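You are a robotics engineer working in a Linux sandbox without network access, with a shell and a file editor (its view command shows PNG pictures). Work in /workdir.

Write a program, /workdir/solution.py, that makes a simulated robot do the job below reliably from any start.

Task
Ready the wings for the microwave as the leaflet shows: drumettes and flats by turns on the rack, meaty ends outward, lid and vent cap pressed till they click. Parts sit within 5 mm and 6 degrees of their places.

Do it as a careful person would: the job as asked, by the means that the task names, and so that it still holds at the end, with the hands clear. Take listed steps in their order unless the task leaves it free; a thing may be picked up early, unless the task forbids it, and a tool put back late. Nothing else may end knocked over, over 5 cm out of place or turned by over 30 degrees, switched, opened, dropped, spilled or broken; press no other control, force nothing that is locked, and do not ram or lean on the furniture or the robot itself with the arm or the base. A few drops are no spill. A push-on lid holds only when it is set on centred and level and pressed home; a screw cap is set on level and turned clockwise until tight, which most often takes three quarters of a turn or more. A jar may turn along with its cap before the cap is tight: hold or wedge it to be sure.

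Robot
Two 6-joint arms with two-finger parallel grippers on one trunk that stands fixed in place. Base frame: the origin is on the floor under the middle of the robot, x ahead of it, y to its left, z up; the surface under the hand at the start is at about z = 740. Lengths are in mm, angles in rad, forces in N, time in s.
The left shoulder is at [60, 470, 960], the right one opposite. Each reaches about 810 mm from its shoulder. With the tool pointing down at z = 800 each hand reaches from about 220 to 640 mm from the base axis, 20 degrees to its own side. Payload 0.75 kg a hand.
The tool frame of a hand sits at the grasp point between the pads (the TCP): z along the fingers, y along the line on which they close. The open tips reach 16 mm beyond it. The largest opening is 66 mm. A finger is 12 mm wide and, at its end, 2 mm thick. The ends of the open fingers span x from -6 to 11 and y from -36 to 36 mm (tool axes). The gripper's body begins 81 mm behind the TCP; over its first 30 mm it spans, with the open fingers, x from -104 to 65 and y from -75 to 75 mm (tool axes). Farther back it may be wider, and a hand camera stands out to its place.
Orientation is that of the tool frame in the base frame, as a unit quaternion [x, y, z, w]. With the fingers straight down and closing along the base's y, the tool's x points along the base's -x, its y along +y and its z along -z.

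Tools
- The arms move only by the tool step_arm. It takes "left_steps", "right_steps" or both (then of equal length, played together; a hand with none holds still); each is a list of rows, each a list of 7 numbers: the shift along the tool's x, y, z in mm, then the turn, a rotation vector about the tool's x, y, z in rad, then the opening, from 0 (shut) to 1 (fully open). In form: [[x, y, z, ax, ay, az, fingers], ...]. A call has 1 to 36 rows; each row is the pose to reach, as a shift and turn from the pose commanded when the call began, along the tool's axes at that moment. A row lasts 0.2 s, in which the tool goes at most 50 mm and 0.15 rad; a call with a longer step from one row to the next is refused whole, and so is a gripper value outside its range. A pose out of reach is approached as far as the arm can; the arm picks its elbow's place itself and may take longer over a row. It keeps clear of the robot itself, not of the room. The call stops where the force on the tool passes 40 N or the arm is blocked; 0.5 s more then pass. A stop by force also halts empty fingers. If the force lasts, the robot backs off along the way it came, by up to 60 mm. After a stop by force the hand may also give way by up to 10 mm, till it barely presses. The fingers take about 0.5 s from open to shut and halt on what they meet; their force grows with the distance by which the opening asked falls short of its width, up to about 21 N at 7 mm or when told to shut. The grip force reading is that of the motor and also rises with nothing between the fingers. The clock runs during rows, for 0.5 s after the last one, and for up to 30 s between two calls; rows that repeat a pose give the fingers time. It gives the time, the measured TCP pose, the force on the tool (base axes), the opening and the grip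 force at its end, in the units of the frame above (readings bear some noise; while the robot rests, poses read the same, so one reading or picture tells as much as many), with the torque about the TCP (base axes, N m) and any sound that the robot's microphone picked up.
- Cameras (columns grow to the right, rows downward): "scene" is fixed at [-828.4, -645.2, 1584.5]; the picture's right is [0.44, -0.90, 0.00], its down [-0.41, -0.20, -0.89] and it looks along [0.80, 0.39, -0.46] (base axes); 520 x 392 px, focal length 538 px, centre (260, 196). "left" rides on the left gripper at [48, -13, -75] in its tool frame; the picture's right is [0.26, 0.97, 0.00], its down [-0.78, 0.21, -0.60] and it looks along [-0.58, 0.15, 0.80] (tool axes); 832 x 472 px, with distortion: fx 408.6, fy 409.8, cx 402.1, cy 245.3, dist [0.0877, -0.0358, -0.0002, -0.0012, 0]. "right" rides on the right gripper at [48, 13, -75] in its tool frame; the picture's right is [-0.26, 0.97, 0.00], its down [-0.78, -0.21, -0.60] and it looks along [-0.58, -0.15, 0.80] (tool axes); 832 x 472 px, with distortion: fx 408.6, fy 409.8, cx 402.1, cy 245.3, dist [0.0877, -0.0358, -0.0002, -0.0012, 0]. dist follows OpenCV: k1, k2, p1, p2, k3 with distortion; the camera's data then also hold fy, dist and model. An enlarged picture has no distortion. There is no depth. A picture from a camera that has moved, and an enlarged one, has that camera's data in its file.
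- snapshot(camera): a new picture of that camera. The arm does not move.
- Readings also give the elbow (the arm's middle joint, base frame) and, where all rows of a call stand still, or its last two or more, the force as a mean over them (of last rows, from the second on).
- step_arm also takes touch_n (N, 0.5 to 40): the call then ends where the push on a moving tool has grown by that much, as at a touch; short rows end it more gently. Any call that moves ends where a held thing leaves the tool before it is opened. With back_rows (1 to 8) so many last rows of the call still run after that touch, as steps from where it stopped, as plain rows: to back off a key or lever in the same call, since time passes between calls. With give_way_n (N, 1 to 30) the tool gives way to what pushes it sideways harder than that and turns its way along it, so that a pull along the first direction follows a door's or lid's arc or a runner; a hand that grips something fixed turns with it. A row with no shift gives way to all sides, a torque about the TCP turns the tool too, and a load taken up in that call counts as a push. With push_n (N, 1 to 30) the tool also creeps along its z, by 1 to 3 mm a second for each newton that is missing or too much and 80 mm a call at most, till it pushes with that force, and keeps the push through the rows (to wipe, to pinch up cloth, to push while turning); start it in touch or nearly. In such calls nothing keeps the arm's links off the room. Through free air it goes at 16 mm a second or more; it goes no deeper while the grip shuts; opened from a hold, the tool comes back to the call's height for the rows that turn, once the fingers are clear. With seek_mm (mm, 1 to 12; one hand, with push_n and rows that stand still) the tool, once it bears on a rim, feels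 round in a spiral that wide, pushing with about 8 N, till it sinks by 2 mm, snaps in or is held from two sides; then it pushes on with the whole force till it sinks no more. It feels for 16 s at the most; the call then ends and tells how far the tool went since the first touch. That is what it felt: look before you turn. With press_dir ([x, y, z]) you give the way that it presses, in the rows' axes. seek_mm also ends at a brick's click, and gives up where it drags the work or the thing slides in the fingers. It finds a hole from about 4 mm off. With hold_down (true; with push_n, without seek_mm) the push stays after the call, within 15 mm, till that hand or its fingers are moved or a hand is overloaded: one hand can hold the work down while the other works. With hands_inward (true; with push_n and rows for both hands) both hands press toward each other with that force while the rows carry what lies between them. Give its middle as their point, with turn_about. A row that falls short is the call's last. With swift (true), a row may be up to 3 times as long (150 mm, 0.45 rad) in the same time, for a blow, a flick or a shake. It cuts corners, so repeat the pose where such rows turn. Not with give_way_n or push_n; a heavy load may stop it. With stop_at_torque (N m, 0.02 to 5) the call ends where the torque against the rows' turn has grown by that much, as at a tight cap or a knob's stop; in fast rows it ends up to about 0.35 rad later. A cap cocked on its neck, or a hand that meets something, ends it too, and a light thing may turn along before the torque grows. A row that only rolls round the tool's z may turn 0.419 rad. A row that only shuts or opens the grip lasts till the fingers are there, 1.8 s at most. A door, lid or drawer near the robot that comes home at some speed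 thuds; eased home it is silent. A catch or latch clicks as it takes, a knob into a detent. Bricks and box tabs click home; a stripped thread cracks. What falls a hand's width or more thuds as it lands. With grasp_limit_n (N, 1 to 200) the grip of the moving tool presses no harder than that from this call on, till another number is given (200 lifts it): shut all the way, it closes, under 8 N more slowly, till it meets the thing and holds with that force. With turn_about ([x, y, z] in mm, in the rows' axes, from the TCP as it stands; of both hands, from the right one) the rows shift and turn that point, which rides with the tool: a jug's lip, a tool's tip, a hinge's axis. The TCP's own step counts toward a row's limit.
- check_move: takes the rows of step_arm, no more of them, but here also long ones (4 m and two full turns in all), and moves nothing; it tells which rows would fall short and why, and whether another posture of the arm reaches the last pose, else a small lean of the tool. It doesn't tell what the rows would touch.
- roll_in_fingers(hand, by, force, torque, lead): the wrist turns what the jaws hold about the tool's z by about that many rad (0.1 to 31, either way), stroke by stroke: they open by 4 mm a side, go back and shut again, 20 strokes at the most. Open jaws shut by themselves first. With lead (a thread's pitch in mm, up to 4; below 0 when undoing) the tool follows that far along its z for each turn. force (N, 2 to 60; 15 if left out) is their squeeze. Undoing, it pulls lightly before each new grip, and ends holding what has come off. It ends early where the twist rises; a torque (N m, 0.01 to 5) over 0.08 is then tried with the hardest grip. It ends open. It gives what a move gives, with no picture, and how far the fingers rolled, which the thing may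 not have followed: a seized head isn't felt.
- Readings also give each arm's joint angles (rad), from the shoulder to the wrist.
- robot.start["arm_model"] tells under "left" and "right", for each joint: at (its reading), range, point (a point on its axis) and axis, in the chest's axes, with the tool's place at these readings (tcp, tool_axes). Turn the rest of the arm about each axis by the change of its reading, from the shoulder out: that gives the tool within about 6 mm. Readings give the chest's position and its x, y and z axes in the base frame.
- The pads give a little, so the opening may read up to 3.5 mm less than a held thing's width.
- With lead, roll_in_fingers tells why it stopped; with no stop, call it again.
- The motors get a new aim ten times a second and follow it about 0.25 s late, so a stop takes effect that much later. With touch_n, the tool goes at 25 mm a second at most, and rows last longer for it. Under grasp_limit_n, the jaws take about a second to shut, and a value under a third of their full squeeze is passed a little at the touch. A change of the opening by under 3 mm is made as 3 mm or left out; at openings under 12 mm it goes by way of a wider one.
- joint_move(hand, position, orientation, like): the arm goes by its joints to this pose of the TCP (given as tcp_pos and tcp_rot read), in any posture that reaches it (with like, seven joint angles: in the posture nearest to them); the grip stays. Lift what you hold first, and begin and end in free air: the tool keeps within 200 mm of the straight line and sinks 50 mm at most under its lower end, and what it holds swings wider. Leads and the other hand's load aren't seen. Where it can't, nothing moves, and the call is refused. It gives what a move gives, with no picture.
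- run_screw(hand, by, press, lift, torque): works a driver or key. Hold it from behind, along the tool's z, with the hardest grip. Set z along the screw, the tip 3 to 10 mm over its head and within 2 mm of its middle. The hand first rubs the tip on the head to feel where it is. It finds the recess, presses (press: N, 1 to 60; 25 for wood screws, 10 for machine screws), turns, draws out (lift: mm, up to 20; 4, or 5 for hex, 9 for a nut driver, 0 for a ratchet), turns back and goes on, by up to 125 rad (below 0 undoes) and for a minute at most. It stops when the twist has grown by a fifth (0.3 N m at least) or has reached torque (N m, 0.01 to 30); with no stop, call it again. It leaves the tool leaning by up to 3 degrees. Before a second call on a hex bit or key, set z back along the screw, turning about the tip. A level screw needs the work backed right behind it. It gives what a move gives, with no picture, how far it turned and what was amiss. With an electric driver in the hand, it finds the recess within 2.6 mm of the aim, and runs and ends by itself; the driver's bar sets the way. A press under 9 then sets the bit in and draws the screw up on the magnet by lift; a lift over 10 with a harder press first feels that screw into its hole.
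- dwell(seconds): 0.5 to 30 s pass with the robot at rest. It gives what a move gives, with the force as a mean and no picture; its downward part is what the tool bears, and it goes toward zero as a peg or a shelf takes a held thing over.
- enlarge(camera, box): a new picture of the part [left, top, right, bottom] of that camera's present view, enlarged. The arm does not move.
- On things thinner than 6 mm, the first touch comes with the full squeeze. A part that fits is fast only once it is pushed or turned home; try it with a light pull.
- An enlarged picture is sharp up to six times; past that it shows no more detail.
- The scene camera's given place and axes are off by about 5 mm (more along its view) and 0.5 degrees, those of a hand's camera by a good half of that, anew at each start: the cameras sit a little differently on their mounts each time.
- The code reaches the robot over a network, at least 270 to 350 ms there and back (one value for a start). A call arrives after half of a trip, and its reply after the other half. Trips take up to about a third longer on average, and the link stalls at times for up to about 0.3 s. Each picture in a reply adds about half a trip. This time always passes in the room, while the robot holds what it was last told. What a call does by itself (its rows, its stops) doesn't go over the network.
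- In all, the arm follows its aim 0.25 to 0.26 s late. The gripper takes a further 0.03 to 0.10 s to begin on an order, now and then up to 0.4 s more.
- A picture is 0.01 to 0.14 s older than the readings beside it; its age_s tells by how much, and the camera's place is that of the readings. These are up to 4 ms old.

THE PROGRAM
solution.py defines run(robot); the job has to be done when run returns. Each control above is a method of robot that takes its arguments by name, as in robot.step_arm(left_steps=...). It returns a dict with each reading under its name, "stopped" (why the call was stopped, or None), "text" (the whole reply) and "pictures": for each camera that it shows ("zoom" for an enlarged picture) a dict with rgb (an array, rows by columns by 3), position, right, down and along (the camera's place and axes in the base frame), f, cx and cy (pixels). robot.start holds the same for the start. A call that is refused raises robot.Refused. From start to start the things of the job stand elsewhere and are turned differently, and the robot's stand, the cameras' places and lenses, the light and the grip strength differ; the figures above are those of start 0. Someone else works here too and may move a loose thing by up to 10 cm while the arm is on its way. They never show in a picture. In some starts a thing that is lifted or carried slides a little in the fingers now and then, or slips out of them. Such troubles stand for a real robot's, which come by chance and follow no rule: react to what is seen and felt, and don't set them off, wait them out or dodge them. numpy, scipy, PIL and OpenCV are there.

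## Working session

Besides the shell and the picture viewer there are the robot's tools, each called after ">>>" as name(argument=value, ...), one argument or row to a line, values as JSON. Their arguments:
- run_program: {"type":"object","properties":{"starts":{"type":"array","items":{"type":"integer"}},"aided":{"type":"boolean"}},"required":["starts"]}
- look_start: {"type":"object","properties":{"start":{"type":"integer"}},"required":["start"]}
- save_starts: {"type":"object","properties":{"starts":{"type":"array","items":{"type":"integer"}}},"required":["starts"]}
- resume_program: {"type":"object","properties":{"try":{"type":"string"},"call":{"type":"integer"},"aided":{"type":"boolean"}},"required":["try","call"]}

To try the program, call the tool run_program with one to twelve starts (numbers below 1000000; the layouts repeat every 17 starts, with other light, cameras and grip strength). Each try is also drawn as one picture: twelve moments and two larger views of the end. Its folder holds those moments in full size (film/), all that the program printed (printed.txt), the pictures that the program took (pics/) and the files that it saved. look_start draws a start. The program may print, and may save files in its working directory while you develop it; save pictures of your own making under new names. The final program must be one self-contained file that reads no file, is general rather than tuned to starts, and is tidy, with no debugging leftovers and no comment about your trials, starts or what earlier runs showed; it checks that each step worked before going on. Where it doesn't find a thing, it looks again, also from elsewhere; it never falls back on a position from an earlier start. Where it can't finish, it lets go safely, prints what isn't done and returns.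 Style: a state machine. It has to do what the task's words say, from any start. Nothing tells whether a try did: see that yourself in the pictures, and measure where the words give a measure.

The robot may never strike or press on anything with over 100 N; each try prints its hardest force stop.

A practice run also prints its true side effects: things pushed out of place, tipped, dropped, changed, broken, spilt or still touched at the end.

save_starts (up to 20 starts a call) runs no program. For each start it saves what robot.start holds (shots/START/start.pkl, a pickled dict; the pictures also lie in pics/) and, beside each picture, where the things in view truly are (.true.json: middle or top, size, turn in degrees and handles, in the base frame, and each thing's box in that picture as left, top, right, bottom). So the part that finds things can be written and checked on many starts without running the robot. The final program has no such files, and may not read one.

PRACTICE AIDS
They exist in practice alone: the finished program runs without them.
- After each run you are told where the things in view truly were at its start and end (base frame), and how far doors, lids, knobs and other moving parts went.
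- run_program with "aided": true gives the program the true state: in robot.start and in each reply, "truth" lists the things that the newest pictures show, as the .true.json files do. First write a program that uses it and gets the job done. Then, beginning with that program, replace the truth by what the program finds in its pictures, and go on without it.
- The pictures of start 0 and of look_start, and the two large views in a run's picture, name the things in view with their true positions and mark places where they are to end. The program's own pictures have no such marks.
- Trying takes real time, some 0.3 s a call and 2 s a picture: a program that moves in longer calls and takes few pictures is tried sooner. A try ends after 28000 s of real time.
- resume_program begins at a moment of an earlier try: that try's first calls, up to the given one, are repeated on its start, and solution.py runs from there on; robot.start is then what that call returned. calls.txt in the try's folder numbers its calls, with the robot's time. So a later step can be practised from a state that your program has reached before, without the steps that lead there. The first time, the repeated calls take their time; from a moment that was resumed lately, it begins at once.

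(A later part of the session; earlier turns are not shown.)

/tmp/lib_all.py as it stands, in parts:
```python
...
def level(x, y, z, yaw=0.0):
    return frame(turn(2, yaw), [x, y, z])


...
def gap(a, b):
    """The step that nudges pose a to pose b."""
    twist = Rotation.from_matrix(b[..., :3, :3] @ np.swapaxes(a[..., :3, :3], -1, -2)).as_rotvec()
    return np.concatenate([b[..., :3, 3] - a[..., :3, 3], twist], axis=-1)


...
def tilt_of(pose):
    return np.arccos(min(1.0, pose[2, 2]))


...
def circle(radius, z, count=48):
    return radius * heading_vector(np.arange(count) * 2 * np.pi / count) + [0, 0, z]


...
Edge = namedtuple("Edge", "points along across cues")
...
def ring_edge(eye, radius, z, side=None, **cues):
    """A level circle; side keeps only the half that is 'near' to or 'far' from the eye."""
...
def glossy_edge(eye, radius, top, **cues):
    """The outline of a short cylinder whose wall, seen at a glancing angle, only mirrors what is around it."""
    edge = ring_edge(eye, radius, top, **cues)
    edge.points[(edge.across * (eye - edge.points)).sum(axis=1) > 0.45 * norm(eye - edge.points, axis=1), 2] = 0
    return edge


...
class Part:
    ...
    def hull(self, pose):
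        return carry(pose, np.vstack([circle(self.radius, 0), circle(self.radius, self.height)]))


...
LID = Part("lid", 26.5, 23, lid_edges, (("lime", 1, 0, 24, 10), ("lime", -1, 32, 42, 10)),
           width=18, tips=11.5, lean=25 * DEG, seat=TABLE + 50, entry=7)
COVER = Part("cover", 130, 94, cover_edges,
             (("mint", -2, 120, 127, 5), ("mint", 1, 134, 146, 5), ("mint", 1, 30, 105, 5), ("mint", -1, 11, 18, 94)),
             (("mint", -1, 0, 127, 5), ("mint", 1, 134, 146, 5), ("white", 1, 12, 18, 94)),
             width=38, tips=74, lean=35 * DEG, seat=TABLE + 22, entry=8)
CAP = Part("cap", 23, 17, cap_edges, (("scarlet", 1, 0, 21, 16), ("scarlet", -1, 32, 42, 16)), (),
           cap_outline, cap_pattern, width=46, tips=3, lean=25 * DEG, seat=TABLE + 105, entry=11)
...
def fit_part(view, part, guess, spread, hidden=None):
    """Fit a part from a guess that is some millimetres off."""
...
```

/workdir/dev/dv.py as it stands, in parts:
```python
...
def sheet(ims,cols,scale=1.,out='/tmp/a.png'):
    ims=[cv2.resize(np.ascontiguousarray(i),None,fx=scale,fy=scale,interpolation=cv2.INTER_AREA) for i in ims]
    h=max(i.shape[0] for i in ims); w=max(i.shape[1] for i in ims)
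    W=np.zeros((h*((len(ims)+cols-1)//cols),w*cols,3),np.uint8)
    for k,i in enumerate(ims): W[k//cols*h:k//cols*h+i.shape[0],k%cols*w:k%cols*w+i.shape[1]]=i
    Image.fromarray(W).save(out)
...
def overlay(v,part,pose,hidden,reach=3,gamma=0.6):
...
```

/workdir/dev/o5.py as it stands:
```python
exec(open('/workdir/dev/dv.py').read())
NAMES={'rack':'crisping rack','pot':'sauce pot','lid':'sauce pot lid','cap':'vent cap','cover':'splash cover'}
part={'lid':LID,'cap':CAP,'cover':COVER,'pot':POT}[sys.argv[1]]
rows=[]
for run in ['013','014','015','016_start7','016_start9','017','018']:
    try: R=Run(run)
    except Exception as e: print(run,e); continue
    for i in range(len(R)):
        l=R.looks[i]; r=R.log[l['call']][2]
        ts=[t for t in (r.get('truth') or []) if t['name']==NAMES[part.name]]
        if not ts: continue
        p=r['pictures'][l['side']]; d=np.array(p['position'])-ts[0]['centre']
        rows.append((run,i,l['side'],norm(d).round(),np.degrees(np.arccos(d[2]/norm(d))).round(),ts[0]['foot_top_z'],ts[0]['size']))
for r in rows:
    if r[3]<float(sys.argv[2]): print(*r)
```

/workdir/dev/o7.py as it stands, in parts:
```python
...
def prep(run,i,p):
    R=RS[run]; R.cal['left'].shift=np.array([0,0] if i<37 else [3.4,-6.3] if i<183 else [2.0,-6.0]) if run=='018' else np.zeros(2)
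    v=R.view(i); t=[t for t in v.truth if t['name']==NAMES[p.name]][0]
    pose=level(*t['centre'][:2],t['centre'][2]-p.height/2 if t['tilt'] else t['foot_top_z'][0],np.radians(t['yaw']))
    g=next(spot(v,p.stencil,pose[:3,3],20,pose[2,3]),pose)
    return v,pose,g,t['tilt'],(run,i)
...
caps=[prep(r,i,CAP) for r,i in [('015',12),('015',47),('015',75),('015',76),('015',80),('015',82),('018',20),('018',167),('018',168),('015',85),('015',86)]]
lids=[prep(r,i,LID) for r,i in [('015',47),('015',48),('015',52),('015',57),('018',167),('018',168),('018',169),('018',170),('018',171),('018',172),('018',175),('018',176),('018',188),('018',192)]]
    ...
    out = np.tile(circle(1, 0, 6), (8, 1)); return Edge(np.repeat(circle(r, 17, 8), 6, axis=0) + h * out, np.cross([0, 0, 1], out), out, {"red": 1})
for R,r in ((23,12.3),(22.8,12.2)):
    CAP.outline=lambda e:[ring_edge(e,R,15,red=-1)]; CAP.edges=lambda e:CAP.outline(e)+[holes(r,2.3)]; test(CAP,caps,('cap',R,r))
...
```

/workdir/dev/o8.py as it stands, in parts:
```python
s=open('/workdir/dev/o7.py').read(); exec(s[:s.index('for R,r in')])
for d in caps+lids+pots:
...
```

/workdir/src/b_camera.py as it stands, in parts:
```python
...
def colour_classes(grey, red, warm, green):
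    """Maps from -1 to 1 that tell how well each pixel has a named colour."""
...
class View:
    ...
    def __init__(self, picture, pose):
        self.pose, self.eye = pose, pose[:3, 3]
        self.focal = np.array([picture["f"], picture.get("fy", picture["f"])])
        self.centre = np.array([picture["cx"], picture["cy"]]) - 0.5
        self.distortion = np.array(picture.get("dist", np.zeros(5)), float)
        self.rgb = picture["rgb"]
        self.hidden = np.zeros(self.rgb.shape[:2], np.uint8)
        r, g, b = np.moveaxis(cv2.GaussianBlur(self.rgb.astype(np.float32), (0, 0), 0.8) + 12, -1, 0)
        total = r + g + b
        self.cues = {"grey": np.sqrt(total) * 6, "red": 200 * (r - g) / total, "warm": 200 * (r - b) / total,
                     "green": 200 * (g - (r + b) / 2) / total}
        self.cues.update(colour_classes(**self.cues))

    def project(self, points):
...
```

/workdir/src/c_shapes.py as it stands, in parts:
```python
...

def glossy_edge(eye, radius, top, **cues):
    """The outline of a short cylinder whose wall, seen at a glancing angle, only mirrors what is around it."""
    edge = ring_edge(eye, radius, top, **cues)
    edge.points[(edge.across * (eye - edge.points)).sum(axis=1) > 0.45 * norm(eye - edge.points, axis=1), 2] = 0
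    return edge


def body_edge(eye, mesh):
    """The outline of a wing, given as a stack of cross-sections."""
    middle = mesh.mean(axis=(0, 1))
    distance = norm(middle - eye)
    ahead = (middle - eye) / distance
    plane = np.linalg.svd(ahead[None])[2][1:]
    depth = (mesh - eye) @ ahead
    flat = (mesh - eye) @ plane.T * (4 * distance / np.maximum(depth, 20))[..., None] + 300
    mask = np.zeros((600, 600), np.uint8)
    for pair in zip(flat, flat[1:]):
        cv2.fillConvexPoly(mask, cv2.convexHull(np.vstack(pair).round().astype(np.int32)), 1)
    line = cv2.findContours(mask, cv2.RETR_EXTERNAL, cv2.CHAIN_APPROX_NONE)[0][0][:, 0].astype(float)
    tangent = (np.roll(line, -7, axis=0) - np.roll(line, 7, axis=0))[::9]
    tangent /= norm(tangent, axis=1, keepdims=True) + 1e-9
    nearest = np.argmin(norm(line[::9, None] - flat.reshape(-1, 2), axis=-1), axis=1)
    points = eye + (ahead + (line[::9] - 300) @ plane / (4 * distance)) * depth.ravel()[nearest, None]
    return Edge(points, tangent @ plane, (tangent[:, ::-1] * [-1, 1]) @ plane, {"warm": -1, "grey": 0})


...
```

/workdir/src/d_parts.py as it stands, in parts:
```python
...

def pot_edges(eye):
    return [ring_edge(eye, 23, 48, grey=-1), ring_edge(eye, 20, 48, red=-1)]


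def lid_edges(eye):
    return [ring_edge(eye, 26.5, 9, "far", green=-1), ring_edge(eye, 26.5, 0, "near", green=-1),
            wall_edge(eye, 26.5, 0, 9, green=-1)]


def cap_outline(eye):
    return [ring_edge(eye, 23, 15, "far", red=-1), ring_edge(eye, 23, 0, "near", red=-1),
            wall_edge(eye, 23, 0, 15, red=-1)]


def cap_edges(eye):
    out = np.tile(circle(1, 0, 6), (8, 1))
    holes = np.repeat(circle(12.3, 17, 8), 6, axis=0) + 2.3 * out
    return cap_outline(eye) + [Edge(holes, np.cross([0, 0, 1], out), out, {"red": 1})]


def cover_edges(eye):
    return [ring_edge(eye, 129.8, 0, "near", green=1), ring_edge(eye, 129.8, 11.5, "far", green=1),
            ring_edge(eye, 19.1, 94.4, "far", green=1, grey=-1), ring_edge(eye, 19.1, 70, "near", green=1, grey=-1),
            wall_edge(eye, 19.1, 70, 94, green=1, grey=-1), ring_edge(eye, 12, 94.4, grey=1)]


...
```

```bash
cd /workdir; python3 - <<'E'
s=open('src/b_camera.py').read()
s=s.replace('''                     "green": 200 * (g - (r + b) / 2) / total}
        self.cues.update(colour_classes(**self.cues))
''','''                     "green": 200 * (g - (r + b) / 2) / total}
        self.cues.update(colour_classes(**self.cues), light=total / 6, redness=r - g, greenness=g - (r + b) / 2)
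''')
open('src/b_camera.py','w').write(s)
E
cat > dev/o9.py <<'E'
s=open('/workdir/dev/o7.py').read(); exec(s[:s.index('for R,r in')])
ims=[]
LID.edges=lambda e:[glossy_edge(e,26.4,8.8,greenness=-1)]
for v,pose,g,tilt,k in [lids[j] for j in(2,6,7,8,9,10,11,12)]:
    p=LID; f=fit_part(v,p,g,[6,6,1,.03,.03,.05],v.hidden); print(k,f.share,f.count,gap(pose,f.pose)[:3])
    im=overlay(v,p,f.pose,v.hidden,gamma=0.6)
    px=v.project(p.hull(f.pose)); lo=np.maximum(0,px.min(0)-15).astype(int); hi=(px.max(0)+15).astype(int)
    c=im[lo[1]:hi[1],lo[0]:hi[0]]; s=400/max(c.shape[:2]); ims.append(cv2.resize(c,None,fx=s,fy=s,interpolation=cv2.INTER_NEAREST))
sheet(ims,4,1)
E
python3 dev/o9.py
```

```text
('015', 52) 0.17857142857142858 5 [-8.9  -5.15  0.21]
('018', 169) 0.896551724137931 26 [-0.42 -6.02  0.43]
('018', 170) 0.3448275862068966 10 [ 2.53 -6.29  0.62]
('018', 171) 0.4 12 [ 2.17 -6.63  0.97]
('018', 172) 0.5483870967741935 17 [ 2.41 -7.38 -0.13]
('018', 175) 0.4807692307692308 25 [ 2.42 -7.8   0.49]
('018', 176) 0.8461538461538461 44 [ 4.2  -7.62  1.3 ]
('018', 188) 0.8108108108108109 30 [ 3.31 -6.35  0.18]
```

View /tmp/a.png

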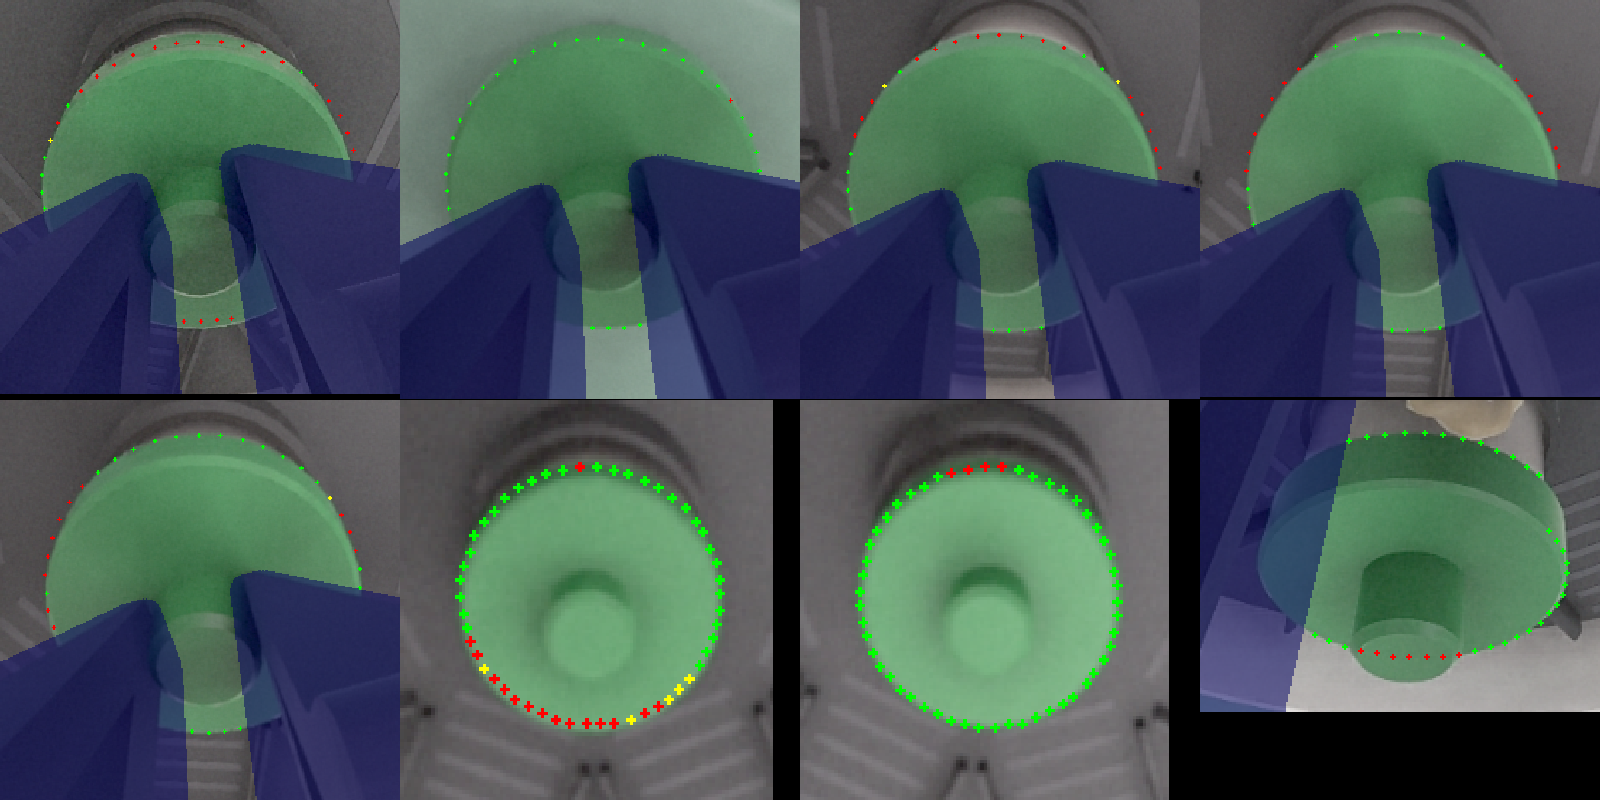

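```bash
cd /workdir; cat > dev/o9.py <<'E'
s=open('/workdir/dev/o7.py').read(); exec(s[:s.index('for R,r in')])
off={'015':np.array([-7.8,-4.6]),'018':np.array([4.1,-6.3])}
for c in (dict(green=-1),dict(greenness=-1),dict(green=-1,greenness=-1)):
  for name,ed in [('old-nowall',lambda e:[ring_edge(e,26.3,8.8,'far',**c),ring_edge(e,26.5,0,'near',**c)]),('both',lambda e:[ring_edge(e,26.5,8,**c),ring_edge(e,26.5,0,'near',**c)])]:
    LID.edges=ed; out=[]
    for v,pose,g,tilt,k in lids:
        if k==('018',172): continue
        f=fit_part(v,LID,g,[6,6,.7,.008,.008,.05],v.hidden); d=(f.pose-pose)[:3,3]; out.append([f.share,*(d[:2]-off[k[0]]),d[2]])
    print(name,c); print(np.array(out).T.round(2))
E
python3 dev/o9.py
```

```text
old-nowall {'green': -1}
[[ 0.77  0.91  0.64  0.61  0.97  0.88  0.77  0.6   0.6   0.57  0.58  0.67  0.63]
 [-1.41 -1.18  0.4   0.91 -4.36 -4.16 -4.34 -0.31 -0.49 -0.34  0.85 -1.09 -0.63]
 [ 0.2   0.12 -0.11 -0.22  0.22  0.42  0.26 -0.26 -0.42  0.3  -0.41  0.38  0.08]
 [-0.35 -1.13  0.23  0.66  0.37 -0.05  0.13 -0.04  0.33  0.28  0.47  0.51  1.07]]
both {'green': -1}
[[ 0.87  0.94  0.77  0.81  0.92  0.91  0.88  0.43  0.38  0.36  0.44  0.55  0.29]
 [-1.38 -1.23  0.09  0.11 -4.3  -4.15 -4.35 -0.9  -1.18 -0.36 -0.51 -1.78 -0.45]
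 [ 0.24  0.21 -0.07 -0.35  0.23  0.44  0.33 -0.09 -0.23  0.26 -0.38  0.51  0.12]
 [-0.24 -0.61  0.97  2.19  0.22  0.16  0.5   0.73  1.12  0.41  0.41  1.39  0.67]]
old-nowall {'greenness': -1}
[[ 0.83  0.91  0.83  1.    1.    0.94  0.85  0.84  0.85  0.96  0.88  0.78  0.86]
 [-1.46 -1.33  0.18  0.28 -4.46 -4.27 -4.41 -0.41 -0.78 -0.05  0.16 -1.27 -0.87]
 [ 0.32  0.19  0.   -0.17  0.41  0.56  0.26 -0.08 -0.2  -0.39 -0.32  0.11  0.4 ]
 [-0.42 -0.68  0.62  0.7   0.03  0.04  0.51  0.    0.53  0.22  0.15  0.56  0.97]]
both {'greenness': -1}
[[ 0.88  0.82  0.81  0.91  0.94  0.94  0.81  0.66  0.69  0.71  0.73  0.51  0.63]
 [-1.34 -1.34  0.33  0.53 -4.38 -4.21 -4.41 -0.49 -0.82 -0.08  0.12 -0.26 -1.09]
 [ 0.33  0.26  0.09  0.    0.4   0.56  0.35  0.05 -0.14 -0.41 -0.46 -0.22  0.61]
 [-0.26 -0.15 -0.05  0.53 -0.18  0.23  0.86  0.42  0.86  0.46  0.48  0.66  1.46]]
old-nowall {'green': -1, 'greenness': -1}
[[ 0.81  0.79  0.83  0.69  1.    0.9   0.85  0.52  0.68  0.76  0.79  0.69  0.69]
 [-1.43 -1.26  0.13  0.3  -4.43 -4.2  -4.37 -0.35 -0.75 -0.2  -0.02 -1.06 -0.77]
 [ 0.24  0.21 -0.02  0.05  0.31  0.47  0.25 -0.18 -0.31 -0.17 -0.46  0.14  0.31]
 [-0.41 -0.88  0.64  0.62  0.29 -0.01  0.31 -0.08  0.5   0.45  0.63  0.43  1.06]]
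both {'green': -1, 'greenness': -1}
[[ 0.97  0.88  0.74  0.84  0.96  0.93  0.9   0.45  0.43  0.55  0.54  0.49  0.52]
 [-1.35 -1.29  0.16  0.33 -4.36 -4.18 -4.38 -0.56 -0.95 -0.11  0.21 -1.73 -1.16]
 [ 0.28  0.2  -0.02 -0.18  0.32  0.5   0.35  0.05 -0.18 -0.36 -0.52  0.35  0.75]
 [-0.23 -0.34  0.85  1.33  0.06  0.22  0.67  0.65  0.83  0.8   0.86  1.27  1.5 ]]
```

```bash
cd /workdir; cat > dev/o9.py <<'E'
s=open('/workdir/dev/o7.py').read(); exec(s[:s.index('for R,r in')])
def holes(r,h,z,c):
    out = np.tile(circle(1, 0, 6), (8, 1)); return Edge(np.repeat(circle(r, z, 8), 6, axis=0) + h * out, np.cross([0, 0, 1], out), out, {c: 1})
c=dict(redness=-1)
for name,ed in [('plain',lambda e:[ring_edge(e,22.7,15,'far',**c),ring_edge(e,22.8,0,'near',**c)]),('top',lambda e:[ring_edge(e,22.7,15,**c)]),('glossy',lambda e:[glossy_edge(e,22.7,15,**c)]),('far',lambda e:[ring_edge(e,22.7,15,'far',**c)])]:
  for h in (2.3,2.4):
    CAP.outline=ed; CAP.edges=lambda e:ed(e)+[holes(12.1,h,17,'redness')]; out=[]
    for v,pose,g,tilt,k in caps[1:]:
        s=.1 if tilt>1 else .008
        f=fit_part(v,CAP,g,[6,6,2,s,s,.05],v.hidden); d=(f.pose-pose)[:3,3]; out.append([f.share,*d,np.degrees(tilt_of(f.pose))-tilt])
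    print(name,h); print(np.array(out).T.round(2))
E
python3 dev/o9.py
```

```text
plain 2.3
[[  0.84   0.83   0.61   0.66   0.62   0.86   0.97   0.86   0.79   0.97]
 [-11.07 -10.51 -10.51  -7.71  -7.83  -0.24  -0.73  -0.71  -7.97  -7.57]
 [ -4.21  -4.36  -4.26  -4.4   -4.36  -5.22  -6.44  -5.96  -4.03  -4.46]
 [ -0.74  -1.    -0.94  -1.59  -0.97  -0.78  -1.41  -0.46  -0.38  -0.34]
 [  0.2    0.2    0.19  -0.16   0.61   0.05   0.28   0.32   0.08   0.1 ]]
plain 2.4
[[  0.95   0.93   0.69   0.88   0.78   0.75   0.87   0.97   0.89   0.93]
 [-11.04 -10.48 -10.51  -7.79  -7.82  -0.36  -0.71  -0.69  -7.98  -7.58]
 [ -4.24  -4.37  -4.25  -4.45  -4.35  -5.26  -6.49  -5.97  -4.03  -4.45]
 [ -0.79  -1.02  -0.94  -1.39  -0.98  -0.51  -1.6   -0.47  -0.37  -0.34]
 [  0.35   0.33   0.31   0.46   0.63   0.03   0.21   0.42   0.2    0.09]]
top 2.3
[[  0.82   0.85   0.61   0.21   0.29   0.91   0.9    0.83   0.72   0.17]
 [-11.34 -10.78 -10.68  -9.9   -9.38  -0.52  -1.08  -1.1   -8.07 -17.11]
 [ -3.84  -4.35  -4.23  -5.79  -5.38  -5.35  -5.8   -5.54  -4.08 -12.84]
 [ -0.31  -0.65  -0.81   0.67   0.45   0.21  -0.2    0.14  -0.24   1.17]
 [  0.18   0.29   0.18  -0.69   3.26   0.02   0.24   0.29   0.14   0.11]]
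top 2.4
[[  0.85   0.9    0.67   0.26   0.25   0.9    0.86   0.81   0.86   0.13]
 [-11.3  -10.75 -10.67  -9.84  -9.5   -0.55  -1.07  -1.09  -8.06 -15.6 ]
 [ -3.88  -4.35  -4.23  -5.75  -5.42  -5.35  -5.78  -5.54  -4.08 -11.73]
 [ -0.33  -0.6   -0.81   0.58   0.59   0.19  -0.3    0.16  -0.21  -0.43]
 [  0.18   0.32   0.16  -0.55   2.93   0.02   0.27   0.26   0.19   0.07]]
glossy 2.3
[[  0.82   0.85   0.61   0.21   0.29   0.91   0.9    0.85   0.72   0.88]
 [-11.23 -10.78 -10.68  -9.9   -9.38  -0.52  -1.08  -0.96  -8.07  -7.84]
 [ -3.95  -4.35  -4.23  -5.79  -5.38  -5.35  -5.8   -5.68  -4.08  -4.7 ]
 [ -0.46  -0.65  -0.81   0.67   0.45   0.21  -0.2   -0.04  -0.24  -0.04]
 [  0.17   0.29   0.18  -0.69   3.26   0.02   0.24   0.39   0.14   0.04]]
glossy 2.4
[[  0.81   0.9    0.67   0.26   0.25   0.9    0.86   0.81   0.86   0.86]
 [-11.21 -10.75 -10.67  -9.84  -9.5   -0.55  -1.07  -0.92  -8.06  -7.87]
 [ -3.98  -4.35  -4.23  -5.75  -5.42  -5.35  -5.78  -5.73  -4.08  -4.71]
 [ -0.46  -0.6   -0.81   0.58   0.59   0.19  -0.3   -0.11  -0.21  -0.01]
 [  0.32   0.32   0.16  -0.55   2.93   0.02   0.27   0.41   0.19   0.06]]
far 2.3
[[  0.82   0.84   0.7    0.3    0.27   0.96   0.97   0.85   0.69   0.97]
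 [-11.12 -10.73 -10.63  -8.11  -8.92  -0.25  -0.73  -0.83  -8.05  -7.09]
 [ -4.13  -4.35  -4.22  -4.53  -4.95  -5.22  -6.45  -5.85  -4.07  -4.06]
 [ -0.68  -0.72  -0.82  -1.39  -0.05  -0.79  -1.43  -0.29  -0.26  -0.84]
 [  0.27   0.32   0.38  -2.2    0.67   0.05   0.3    0.41   0.12   0.05]]
far 2.4
[[  0.92   0.93   0.76   0.25   0.33   0.88   0.84   0.96   0.9    0.96]
 [-10.92 -10.47 -10.61  -9.18  -8.94  -0.34  -0.86  -0.62  -7.99  -7.08]
 [ -4.39  -4.37  -4.25  -5.32  -5.01  -5.27  -6.22  -6.04  -4.03  -4.04]
 [ -0.99  -1.03  -0.82  -0.15   0.    -0.48  -1.12  -0.58  -0.34  -0.87]
 [  0.32   0.32   0.31  -3.     0.61   0.03   0.28   0.41   0.22   0.08]]
```

```bash
cd /workdir; python3 - <<'E'
s=open('src/c_shapes.py').read()
s=s[:s.index('def glossy_edge')]+s[s.index('def body_edge'):]
open('src/c_shapes.py','w').write(s)
s=open('src/d_parts.py').read()
a=s.index('def pot_edges'); b=s.index('def cover_edges')
s=s[:a]+'''def pot_edges(eye):
    return [ring_edge(eye, 23, 48, light=-1), ring_edge(eye, 19.7, 48, light=1)]


def lid_edges(eye):
    return [ring_edge(eye, 26.3, 8.8, "far", greenness=-1), ring_edge(eye, 26.5, 0, "near", greenness=-1)]


def cap_outline(eye):
    return [ring_edge(eye, 22.7, 15, "far", redness=-1), ring_edge(eye, 22.8, 0, "near", redness=-1)]


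def cap_edges(eye):
    out = np.tile(circle(1, 0, 6), (8, 1))
    holes = np.repeat(circle(12.1, 17, 8), 6, axis=0) + 2.4 * out
    return cap_outline(eye) + [Edge(holes, np.cross([0, 0, 1], out), out, {"redness": 1})]


'''+s[b:]
open('src/d_parts.py','w').write(s)
E
python3 dev/o5.py cover 450 | grep -v '^018 [12][0-9][0-9]' | cut -c1-60
```

```text
013 too many values to unpack (expected 2)
014 too many values to unpack (expected 2)
015 3 left 404.0 68.0 [740.0, 834.0] [257.0, 257.0, 94.0]
015 10 right 426.0 27.0 [740.0, 834.0] [257.0, 257.0, 94.0]
015 12 right 304.0 53.0 [740.0, 834.0] [257.0, 257.0, 94.0]
015 14 right 207.0 13.0 [740.0, 834.0] [257.0, 257.0, 94.0]
015 15 right 410.0 66.0 [740.0, 834.0] [257.0, 257.0, 94.0]
015 17 right 362.0 56.0 [740.0, 834.0] [257.0, 257.0, 94.0]
015 18 right 376.0 38.0 [740.0, 834.0] [257.0, 257.0, 94.0]
015 26 left 410.0 78.0 [740.0, 834.0] [257.0, 257.0, 94.0]
015 27 left 405.0 82.0 [740.0, 834.0] [257.0, 257.0, 94.0]
015 28 left 401.0 87.0 [740.0, 834.0] [257.0, 257.0, 94.0]
015 29 left 410.0 77.0 [740.0, 834.0] [257.0, 257.0, 94.0]
015 31 right 429.0 26.0 [740.0, 834.0] [257.0, 257.0, 94.0]
015 33 right 408.0 61.0 [740.0, 834.0] [257.0, 257.0, 94.0]
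015 34 right 373.0 71.0 [740.0, 834.0] [257.0, 257.0, 94.0]
015 35 right 349.0 79.0 [740.0, 834.0] [257.0, 257.0, 94.0]
015 36 right 349.0 79.0 [740.0, 834.0] [257.0, 257.0, 94.0]
015 37 right 362.0 71.0 [740.0, 834.0] [257.0, 257.0, 94.0]
015 38 right 354.0 70.0 [740.0, 834.0] [257.0, 257.0, 94.0]
015 39 right 347.0 73.0 [740.0, 834.0] [257.0, 257.0, 94.0]
015 40 right 340.0 77.0 [740.0, 834.0] [257.0, 257.0, 94.0]
015 41 right 363.0 66.0 [740.0, 834.0] [257.0, 257.0, 94.0]
015 42 right 397.0 59.0 [740.0, 834.0] [257.0, 257.0, 94.0]
015 43 right 365.0 56.0 [740.0, 834.0] [257.0, 257.0, 94.0]
015 44 right 430.0 26.0 [740.0, 834.0] [257.0, 257.0, 94.0]
015 46 right 324.0 56.0 [740.0, 834.0] [257.0, 257.0, 94.0]
015 47 right 286.0 69.0 [740.0, 834.0] [257.0, 257.0, 94.0]
015 48 right 260.0 79.0 [740.0, 834.0] [257.0, 257.0, 94.0]
015 49 right 260.0 79.0 [740.0, 834.0] [257.0, 257.0, 94.0]
015 50 right 273.0 68.0 [740.0, 834.0] [257.0, 257.0, 94.0]
015 51 right 359.0 68.0 [740.0, 834.0] [257.0, 257.0, 94.0]
015 52 right 349.0 72.0 [740.0, 834.0] [257.0, 257.0, 94.0]
015 53 right 346.0 73.0 [740.0, 834.0] [257.0, 257.0, 94.0]
015 54 right 346.0 73.0 [740.0, 834.0] [257.0, 257.0, 94.0]
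015 55 right 345.0 73.0 [740.0, 834.0] [257.0, 257.0, 94.0]
015 56 right 345.0 73.0 [740.0, 834.0] [257.0, 257.0, 94.0]
015 57 right 366.0 65.0 [740.0, 834.0] [257.0, 257.0, 94.0]
015 59 right 430.0 26.0 [740.0, 834.0] [257.0, 257.0, 94.0]
015 60 right 356.0 17.0 [740.0, 834.0] [257.0, 257.0, 94.0]
015 61 right 182.0 22.0 [740.0, 834.0] [257.0, 257.0, 94.0]
015 62 right 124.0 26.0 [740.0, 834.0] [257.0, 257.0, 94.0]
015 63 right 124.0 26.0 [740.0, 834.0] [257.0, 257.0, 94.0]
015 64 right 126.0 26.0 [788.0, 883.0] [257.0, 257.0, 94.0]
015 65 right 124.0 26.0 [801.0, 896.0] [257.0, 257.0, 94.0]
015 66 right 124.0 25.0 [775.0, 871.0] [257.0, 257.0, 94.0]
015 67 right 125.0 26.0 [762.0, 857.0] [257.0, 257.0, 94.0]
015 68 right 192.0 16.0 [762.0, 856.0] [257.0, 257.0, 94.0]
015 69 right 244.0 14.0 [762.0, 856.0] [257.0, 257.0, 94.0]
015 70 right 241.0 14.0 [762.0, 856.0] [257.0, 257.0, 94.0]
015 71 right 376.0 17.0 [762.0, 856.0] [257.0, 257.0, 94.0]
015 72 right 400.0 26.0 [762.0, 856.0] [257.0, 257.0, 94.0]
015 73 right 444.0 35.0 [762.0, 856.0] [257.0, 257.0, 94.0]
015 74 right 389.0 67.0 [762.0, 856.0] [257.0, 257.0, 94.0]
015 75 right 376.0 79.0 [762.0, 856.0] [257.0, 257.0, 94.0]
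015 76 right 364.0 87.0 [762.0, 856.0] [257.0, 257.0, 94.0]
015 77 right 369.0 87.0 [762.0, 856.0] [257.0, 257.0, 94.0]
015 78 right 375.0 79.0 [762.0, 856.0] [257.0, 257.0, 94.0]
015 79 right 173.0 18.0 [762.0, 856.0] [257.0, 257.0, 94.0]
015 80 right 155.0 20.0 [762.0, 856.0] [257.0, 257.0, 94.0]
015 81 right 137.0 22.0 [762.0, 856.0] [257.0, 257.0, 94.0]
015 82 right 136.0 22.0 [762.0, 856.0] [257.0, 257.0, 94.0]
015 83 right 135.0 22.0 [762.0, 856.0] [257.0, 257.0, 94.0]
015 84 right 130.0 23.0 [762.0, 856.0] [257.0, 257.0, 94.0]
015 85 right 176.0 18.0 [762.0, 856.0] [257.0, 257.0, 94.0]
015 86 right 251.0 39.0 [762.0, 856.0] [257.0, 257.0, 94.0]
016_start7 3 left 404.0 68.0 [740.0, 834.0] [257.0, 257.0, 9
016_start7 14 left 444.0 58.0 [740.0, 834.0] [257.0, 257.0, 
017 5 left 436.0 62.0 [740.0, 834.0] [257.0, 257.0, 94.0]
017 9 right 407.0 19.0 [740.0, 834.0] [257.0, 257.0, 94.0]
017 10 right 339.0 45.0 [740.0, 834.0] [257.0, 257.0, 94.0]
017 11 right 185.0 17.0 [740.0, 834.0] [257.0, 257.0, 94.0]
017 12 right 432.0 63.0 [740.0, 834.0] [257.0, 257.0, 94.0]
017 13 right 274.0 49.0 [740.0, 834.0] [257.0, 257.0, 94.0]
017 14 right 204.0 15.0 [740.0, 834.0] [257.0, 257.0, 94.0]
017 16 right 317.0 24.0 [740.0, 834.0] [257.0, 257.0, 94.0]
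017 17 right 291.0 34.0 [740.0, 834.0] [257.0, 257.0, 94.0]
017 18 right 410.0 19.0 [740.0, 834.0] [257.0, 257.0, 94.0]
017 21 right 407.0 19.0 [740.0, 834.0] [257.0, 257.0, 94.0]
017 23 right 419.0 37.0 [740.0, 834.0] [257.0, 257.0, 94.0]
017 30 right 335.0 44.0 [740.0, 834.0] [257.0, 257.0, 94.0]
017 31 right 447.0 37.0 [740.0, 834.0] [257.0, 257.0, 94.0]
017 32 right 339.0 13.0 [740.0, 834.0] [257.0, 257.0, 94.0]
017 34 right 266.0 65.0 [740.0, 834.0] [257.0, 257.0, 94.0]
017 35 right 368.0 43.0 [740.0, 834.0] [257.0, 257.0, 94.0]
017 37 right 370.0 18.0 [740.0, 834.0] [257.0, 257.0, 94.0]
017 39 right 366.0 74.0 [740.0, 834.0] [257.0, 257.0, 94.0]
017 40 right 379.0 45.0 [740.0, 834.0] [257.0, 257.0, 94.0]
017 42 right 374.0 19.0 [740.0, 834.0] [257.0, 257.0, 94.0]
017 44 left 432.0 74.0 [740.0, 834.0] [257.0, 257.0, 94.0]
017 45 right 394.0 47.0 [740.0, 834.0] [257.0, 257.0, 94.0]
017 47 right 376.0 20.0 [740.0, 834.0] [257.0, 257.0, 94.0]
017 50 right 391.0 47.0 [740.0, 834.0] [257.0, 257.0, 94.0]
017 55 left 347.0 75.0 [740.0, 834.0] [257.0, 257.0, 94.0]
017 56 right 419.0 42.0 [740.0, 834.0] [257.0, 257.0, 94.0]
017 57 left 342.0 78.0 [740.0, 834.0] [257.0, 257.0, 94.0]
017 58 right 419.0 42.0 [740.0, 834.0] [257.0, 257.0, 94.0]
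017 59 right 334.0 23.0 [740.0, 834.0] [257.0, 257.0, 94.0]
018 5 left 436.0 62.0 [740.0, 834.0] [257.0, 257.0, 94.0]
018 9 right 407.0 19.0 [740.0, 834.0] [257.0, 257.0, 94.0]
018 10 right 340.0 45.0 [740.0, 834.0] [257.0, 257.0, 94.0]
018 11 right 185.0 16.0 [740.0, 834.0] [257.0, 257.0, 94.0]
018 12 right 431.0 63.0 [740.0, 834.0] [257.0, 257.0, 94.0]
018 13 right 273.0 49.0 [740.0, 834.0] [257.0, 257.0, 94.0]
018 14 right 204.0 15.0 [740.0, 834.0] [257.0, 257.0, 94.0]
018 16 right 317.0 24.0 [740.0, 834.0] [257.0, 257.0, 94.0]
018 17 right 291.0 34.0 [740.0, 834.0] [257.0, 257.0, 94.0]
018 18 right 411.0 19.0 [740.0, 834.0] [257.0, 257.0, 94.0]
018 21 right 408.0 19.0 [740.0, 834.0] [257.0, 257.0, 94.0]
018 23 right 419.0 37.0 [740.0, 834.0] [257.0, 257.0, 94.0]
018 26 right 334.0 44.0 [740.0, 834.0] [257.0, 257.0, 94.0]
018 28 right 431.0 30.0 [740.0, 834.0] [257.0, 257.0, 94.0]
018 30 right 289.0 68.0 [740.0, 834.0] [257.0, 257.0, 94.0]
018 31 right 383.0 44.0 [740.0, 834.0] [257.0, 257.0, 94.0]
018 34 right 415.0 27.0 [740.0, 834.0] [257.0, 257.0, 94.0]
018 36 right 395.0 47.0 [740.0, 834.0] [257.0, 257.0, 94.0]
018 40 left 343.0 74.0 [740.0, 834.0] [257.0, 257.0, 94.0]
018 41 right 435.0 54.0 [740.0, 834.0] [257.0, 257.0, 94.0]
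018 42 left 339.0 77.0 [740.0, 834.0] [257.0, 257.0, 94.0]
018 43 right 433.0 54.0 [740.0, 834.0] [257.0, 257.0, 94.0]
018 44 left 331.0 83.0 [740.0, 834.0] [257.0, 257.0, 94.0]
018 45 right 368.0 46.0 [740.0, 834.0] [257.0, 257.0, 94.0]
018 46 right 381.0 43.0 [740.0, 834.0] [257.0, 257.0, 94.0]
018 49 right 415.0 27.0 [740.0, 834.0] [257.0, 257.0, 94.0]
018 53 left 373.0 72.0 [740.0, 834.0] [257.0, 257.0, 94.0]
018 54 left 368.0 75.0 [740.0, 834.0] [257.0, 257.0, 94.0]
018 55 left 363.0 79.0 [740.0, 834.0] [257.0, 257.0, 94.0]
018 56 right 387.0 47.0 [740.0, 834.0] [257.0, 257.0, 94.0]
018 57 right 352.0 39.0 [740.0, 834.0] [257.0, 257.0, 94.0]
018 59 right 380.0 44.0 [740.0, 834.0] [257.0, 257.0, 94.0]
018 62 right 414.0 27.0 [740.0, 834.0] [257.0, 257.0, 94.0]
018 63 right 334.0 54.0 [740.0, 834.0] [257.0, 257.0, 94.0]
018 64 right 379.0 60.0 [740.0, 834.0] [257.0, 257.0, 94.0]
018 65 right 411.0 19.0 [740.0, 834.0] [257.0, 257.0, 94.0]
018 68 right 407.0 19.0 [740.0, 834.0] [257.0, 257.0, 94.0]
018 70 right 416.0 37.0 [740.0, 834.0] [257.0, 257.0, 94.0]
018 72 right 343.0 55.0 [740.0, 834.0] [257.0, 257.0, 94.0]
018 73 right 313.0 50.0 [740.0, 834.0] [257.0, 257.0, 94.0]
018 74 right 272.0 60.0 [740.0, 834.0] [257.0, 257.0, 94.0]
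018 75 right 382.0 43.0 [740.0, 834.0] [257.0, 257.0, 94.0]
018 78 right 414.0 27.0 [740.0, 834.0] [257.0, 257.0, 94.0]
018 79 right 336.0 53.0 [740.0, 834.0] [257.0, 257.0, 94.0]
018 80 right 380.0 59.0 [740.0, 834.0] [257.0, 257.0, 94.0]
018 81 right 411.0 19.0 [740.0, 834.0] [257.0, 257.0, 94.0]
018 84 right 407.0 19.0 [740.0, 834.0] [257.0, 257.0, 94.0]
018 86 right 418.0 37.0 [740.0, 834.0] [257.0, 257.0, 94.0]
018 88 right 343.0 55.0 [740.0, 834.0] [257.0, 257.0, 94.0]
018 89 right 313.0 50.0 [740.0, 834.0] [257.0, 257.0, 94.0]
018 90 right 272.0 60.0 [740.0, 834.0] [257.0, 257.0, 94.0]
018 91 right 381.0 43.0 [740.0, 834.0] [257.0, 257.0, 94.0]
018 94 right 414.0 27.0 [740.0, 834.0] [257.0, 257.0, 94.0]
018 95 right 335.0 53.0 [740.0, 834.0] [257.0, 257.0, 94.0]
018 96 right 379.0 59.0 [740.0, 834.0] [257.0, 257.0, 94.0]
018 97 right 410.0 19.0 [740.0, 834.0] [257.0, 257.0, 94.0]
018 300 right 330.0 70.0 [740.0, 834.0] [257.0, 257.0, 94.0]
018 303 left 429.0 53.0 [740.0, 834.0] [257.0, 257.0, 94.0]
018 304 right 331.0 70.0 [740.0, 834.0] [257.0, 257.0, 94.0]
018 305 right 326.0 79.0 [740.0, 834.0] [257.0, 257.0, 94.0]
018 306 right 305.0 72.0 [740.0, 834.0] [257.0, 257.0, 94.0]
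018 309 left 429.0 53.0 [740.0, 834.0] [257.0, 257.0, 94.0]
018 310 right 331.0 70.0 [740.0, 834.0] [257.0, 257.0, 94.0]
018 311 right 330.0 79.0 [740.0, 834.0] [257.0, 257.0, 94.0]
018 312 right 304.0 70.0 [740.0, 834.0] [257.0, 257.0, 94.0]
018 313 right 300.0 75.0 [740.0, 834.0] [257.0, 257.0, 94.0]
018 316 left 424.0 58.0 [740.0, 834.0] [257.0, 257.0, 94.0]
018 317 left 431.0 53.0 [740.0, 834.0] [257.0, 257.0, 94.0]
018 318 right 397.0 47.0 [740.0, 834.0] [257.0, 257.0, 94.0]
018 321 right 333.0 70.0 [740.0, 834.0] [257.0, 257.0, 94.0]
018 322 right 328.0 79.0 [740.0, 834.0] [257.0, 257.0, 94.0]
018 323 right 307.0 71.0 [740.0, 834.0] [257.0, 257.0, 94.0]
018 326 left 429.0 53.0 [740.0, 834.0] [257.0, 257.0, 94.0]
018 327 right 333.0 70.0 [740.0, 834.0] [257.0, 257.0, 94.0]
018 328 right 331.0 79.0 [740.0, 834.0] [257.0, 257.0, 94.0]
018 329 right 306.0 71.0 [740.0, 834.0] [257.0, 257.0, 94.0]
018 330 right 301.0 75.0 [740.0, 834.0] [257.0, 257.0, 94.0]
018 333 left 428.0 57.0 [740.0, 834.0] [257.0, 257.0, 94.0]
018 334 left 431.0 53.0 [740.0, 834.0] [257.0, 257.0, 94.0]
018 335 right 337.0 70.0 [740.0, 834.0] [257.0, 257.0, 94.0]
018 336 right 335.0 79.0 [740.0, 834.0] [257.0, 257.0, 94.0]
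018 337 right 307.0 71.0 [740.0, 834.0] [257.0, 257.0, 94.0]
018 338 right 299.0 75.0 [740.0, 834.0] [257.0, 257.0, 94.0]
```

```bash
cd /workdir; cat > dev/o9.py <<'E'
s=open('/workdir/dev/o7.py').read(); exec(s[:s.index('caps=[')])
ims=[]
for run,i in [('015',60),('015',61),('015',63),('015',65),('015',66),('015',67),('015',71),('015',80),('018',11)]:
    v,pose,g,tilt,k=prep(run,i,COVER); g=level(*([-8,-4.4] if run=='015' else [1,-7]),0)@pose
    f=fit_part(v,COVER,g,[6,6,1.5,.02,.02,.05],v.hidden); print(k,'%.2f'%f.share,f.count,gap(pose,f.pose)[:3],np.degrees(tilt_of(f.pose)).round(1),tilt,np.sqrt(np.diag(f.covariance))[:3])
    ims.append(overlay(v,COVER,f.pose,v.hidden,gamma=1))
sheet(ims,3,.68)
E
python3 dev/o9.py
```

```text
('015', 60) 0.77 135 [-9.56 -6.72 -1.42] 0.2 0 [0.17 0.12 0.33]
('015', 61) 0.87 118 [-8.83 -6.31 -1.54] 0.2 0 [0.15 0.07 0.17]
('015', 63) 0.82 70 [-8.82 -6.36 -1.6 ] 0.1 0 [0.17 0.05 0.21]
('015', 65) 0.76 67 [-7.39 -3.81 -0.93] 0.1 0 [0.1  0.08 0.09]
('015', 66) 0.75 66 [-7.14 -3.99 -0.69] 0.5 0 [0.1  0.08 0.09]
('015', 67) 0.84 74 [-7.5  -4.32 -1.14] 0.3 0 [0.1  0.08 0.09]
('015', 71) 0.81 149 [-7.72 -5.   -1.15] 0.2 0 [0.17 0.14 0.35]
('015', 80) 0.36 45 [-7.58 -5.72 -1.89] 0.9 0 [0.13 0.1  0.13]
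('018', 11) 0.00 0 [ 1. -7.  0.] 0.0 0 [6.  6.  1.5]
```

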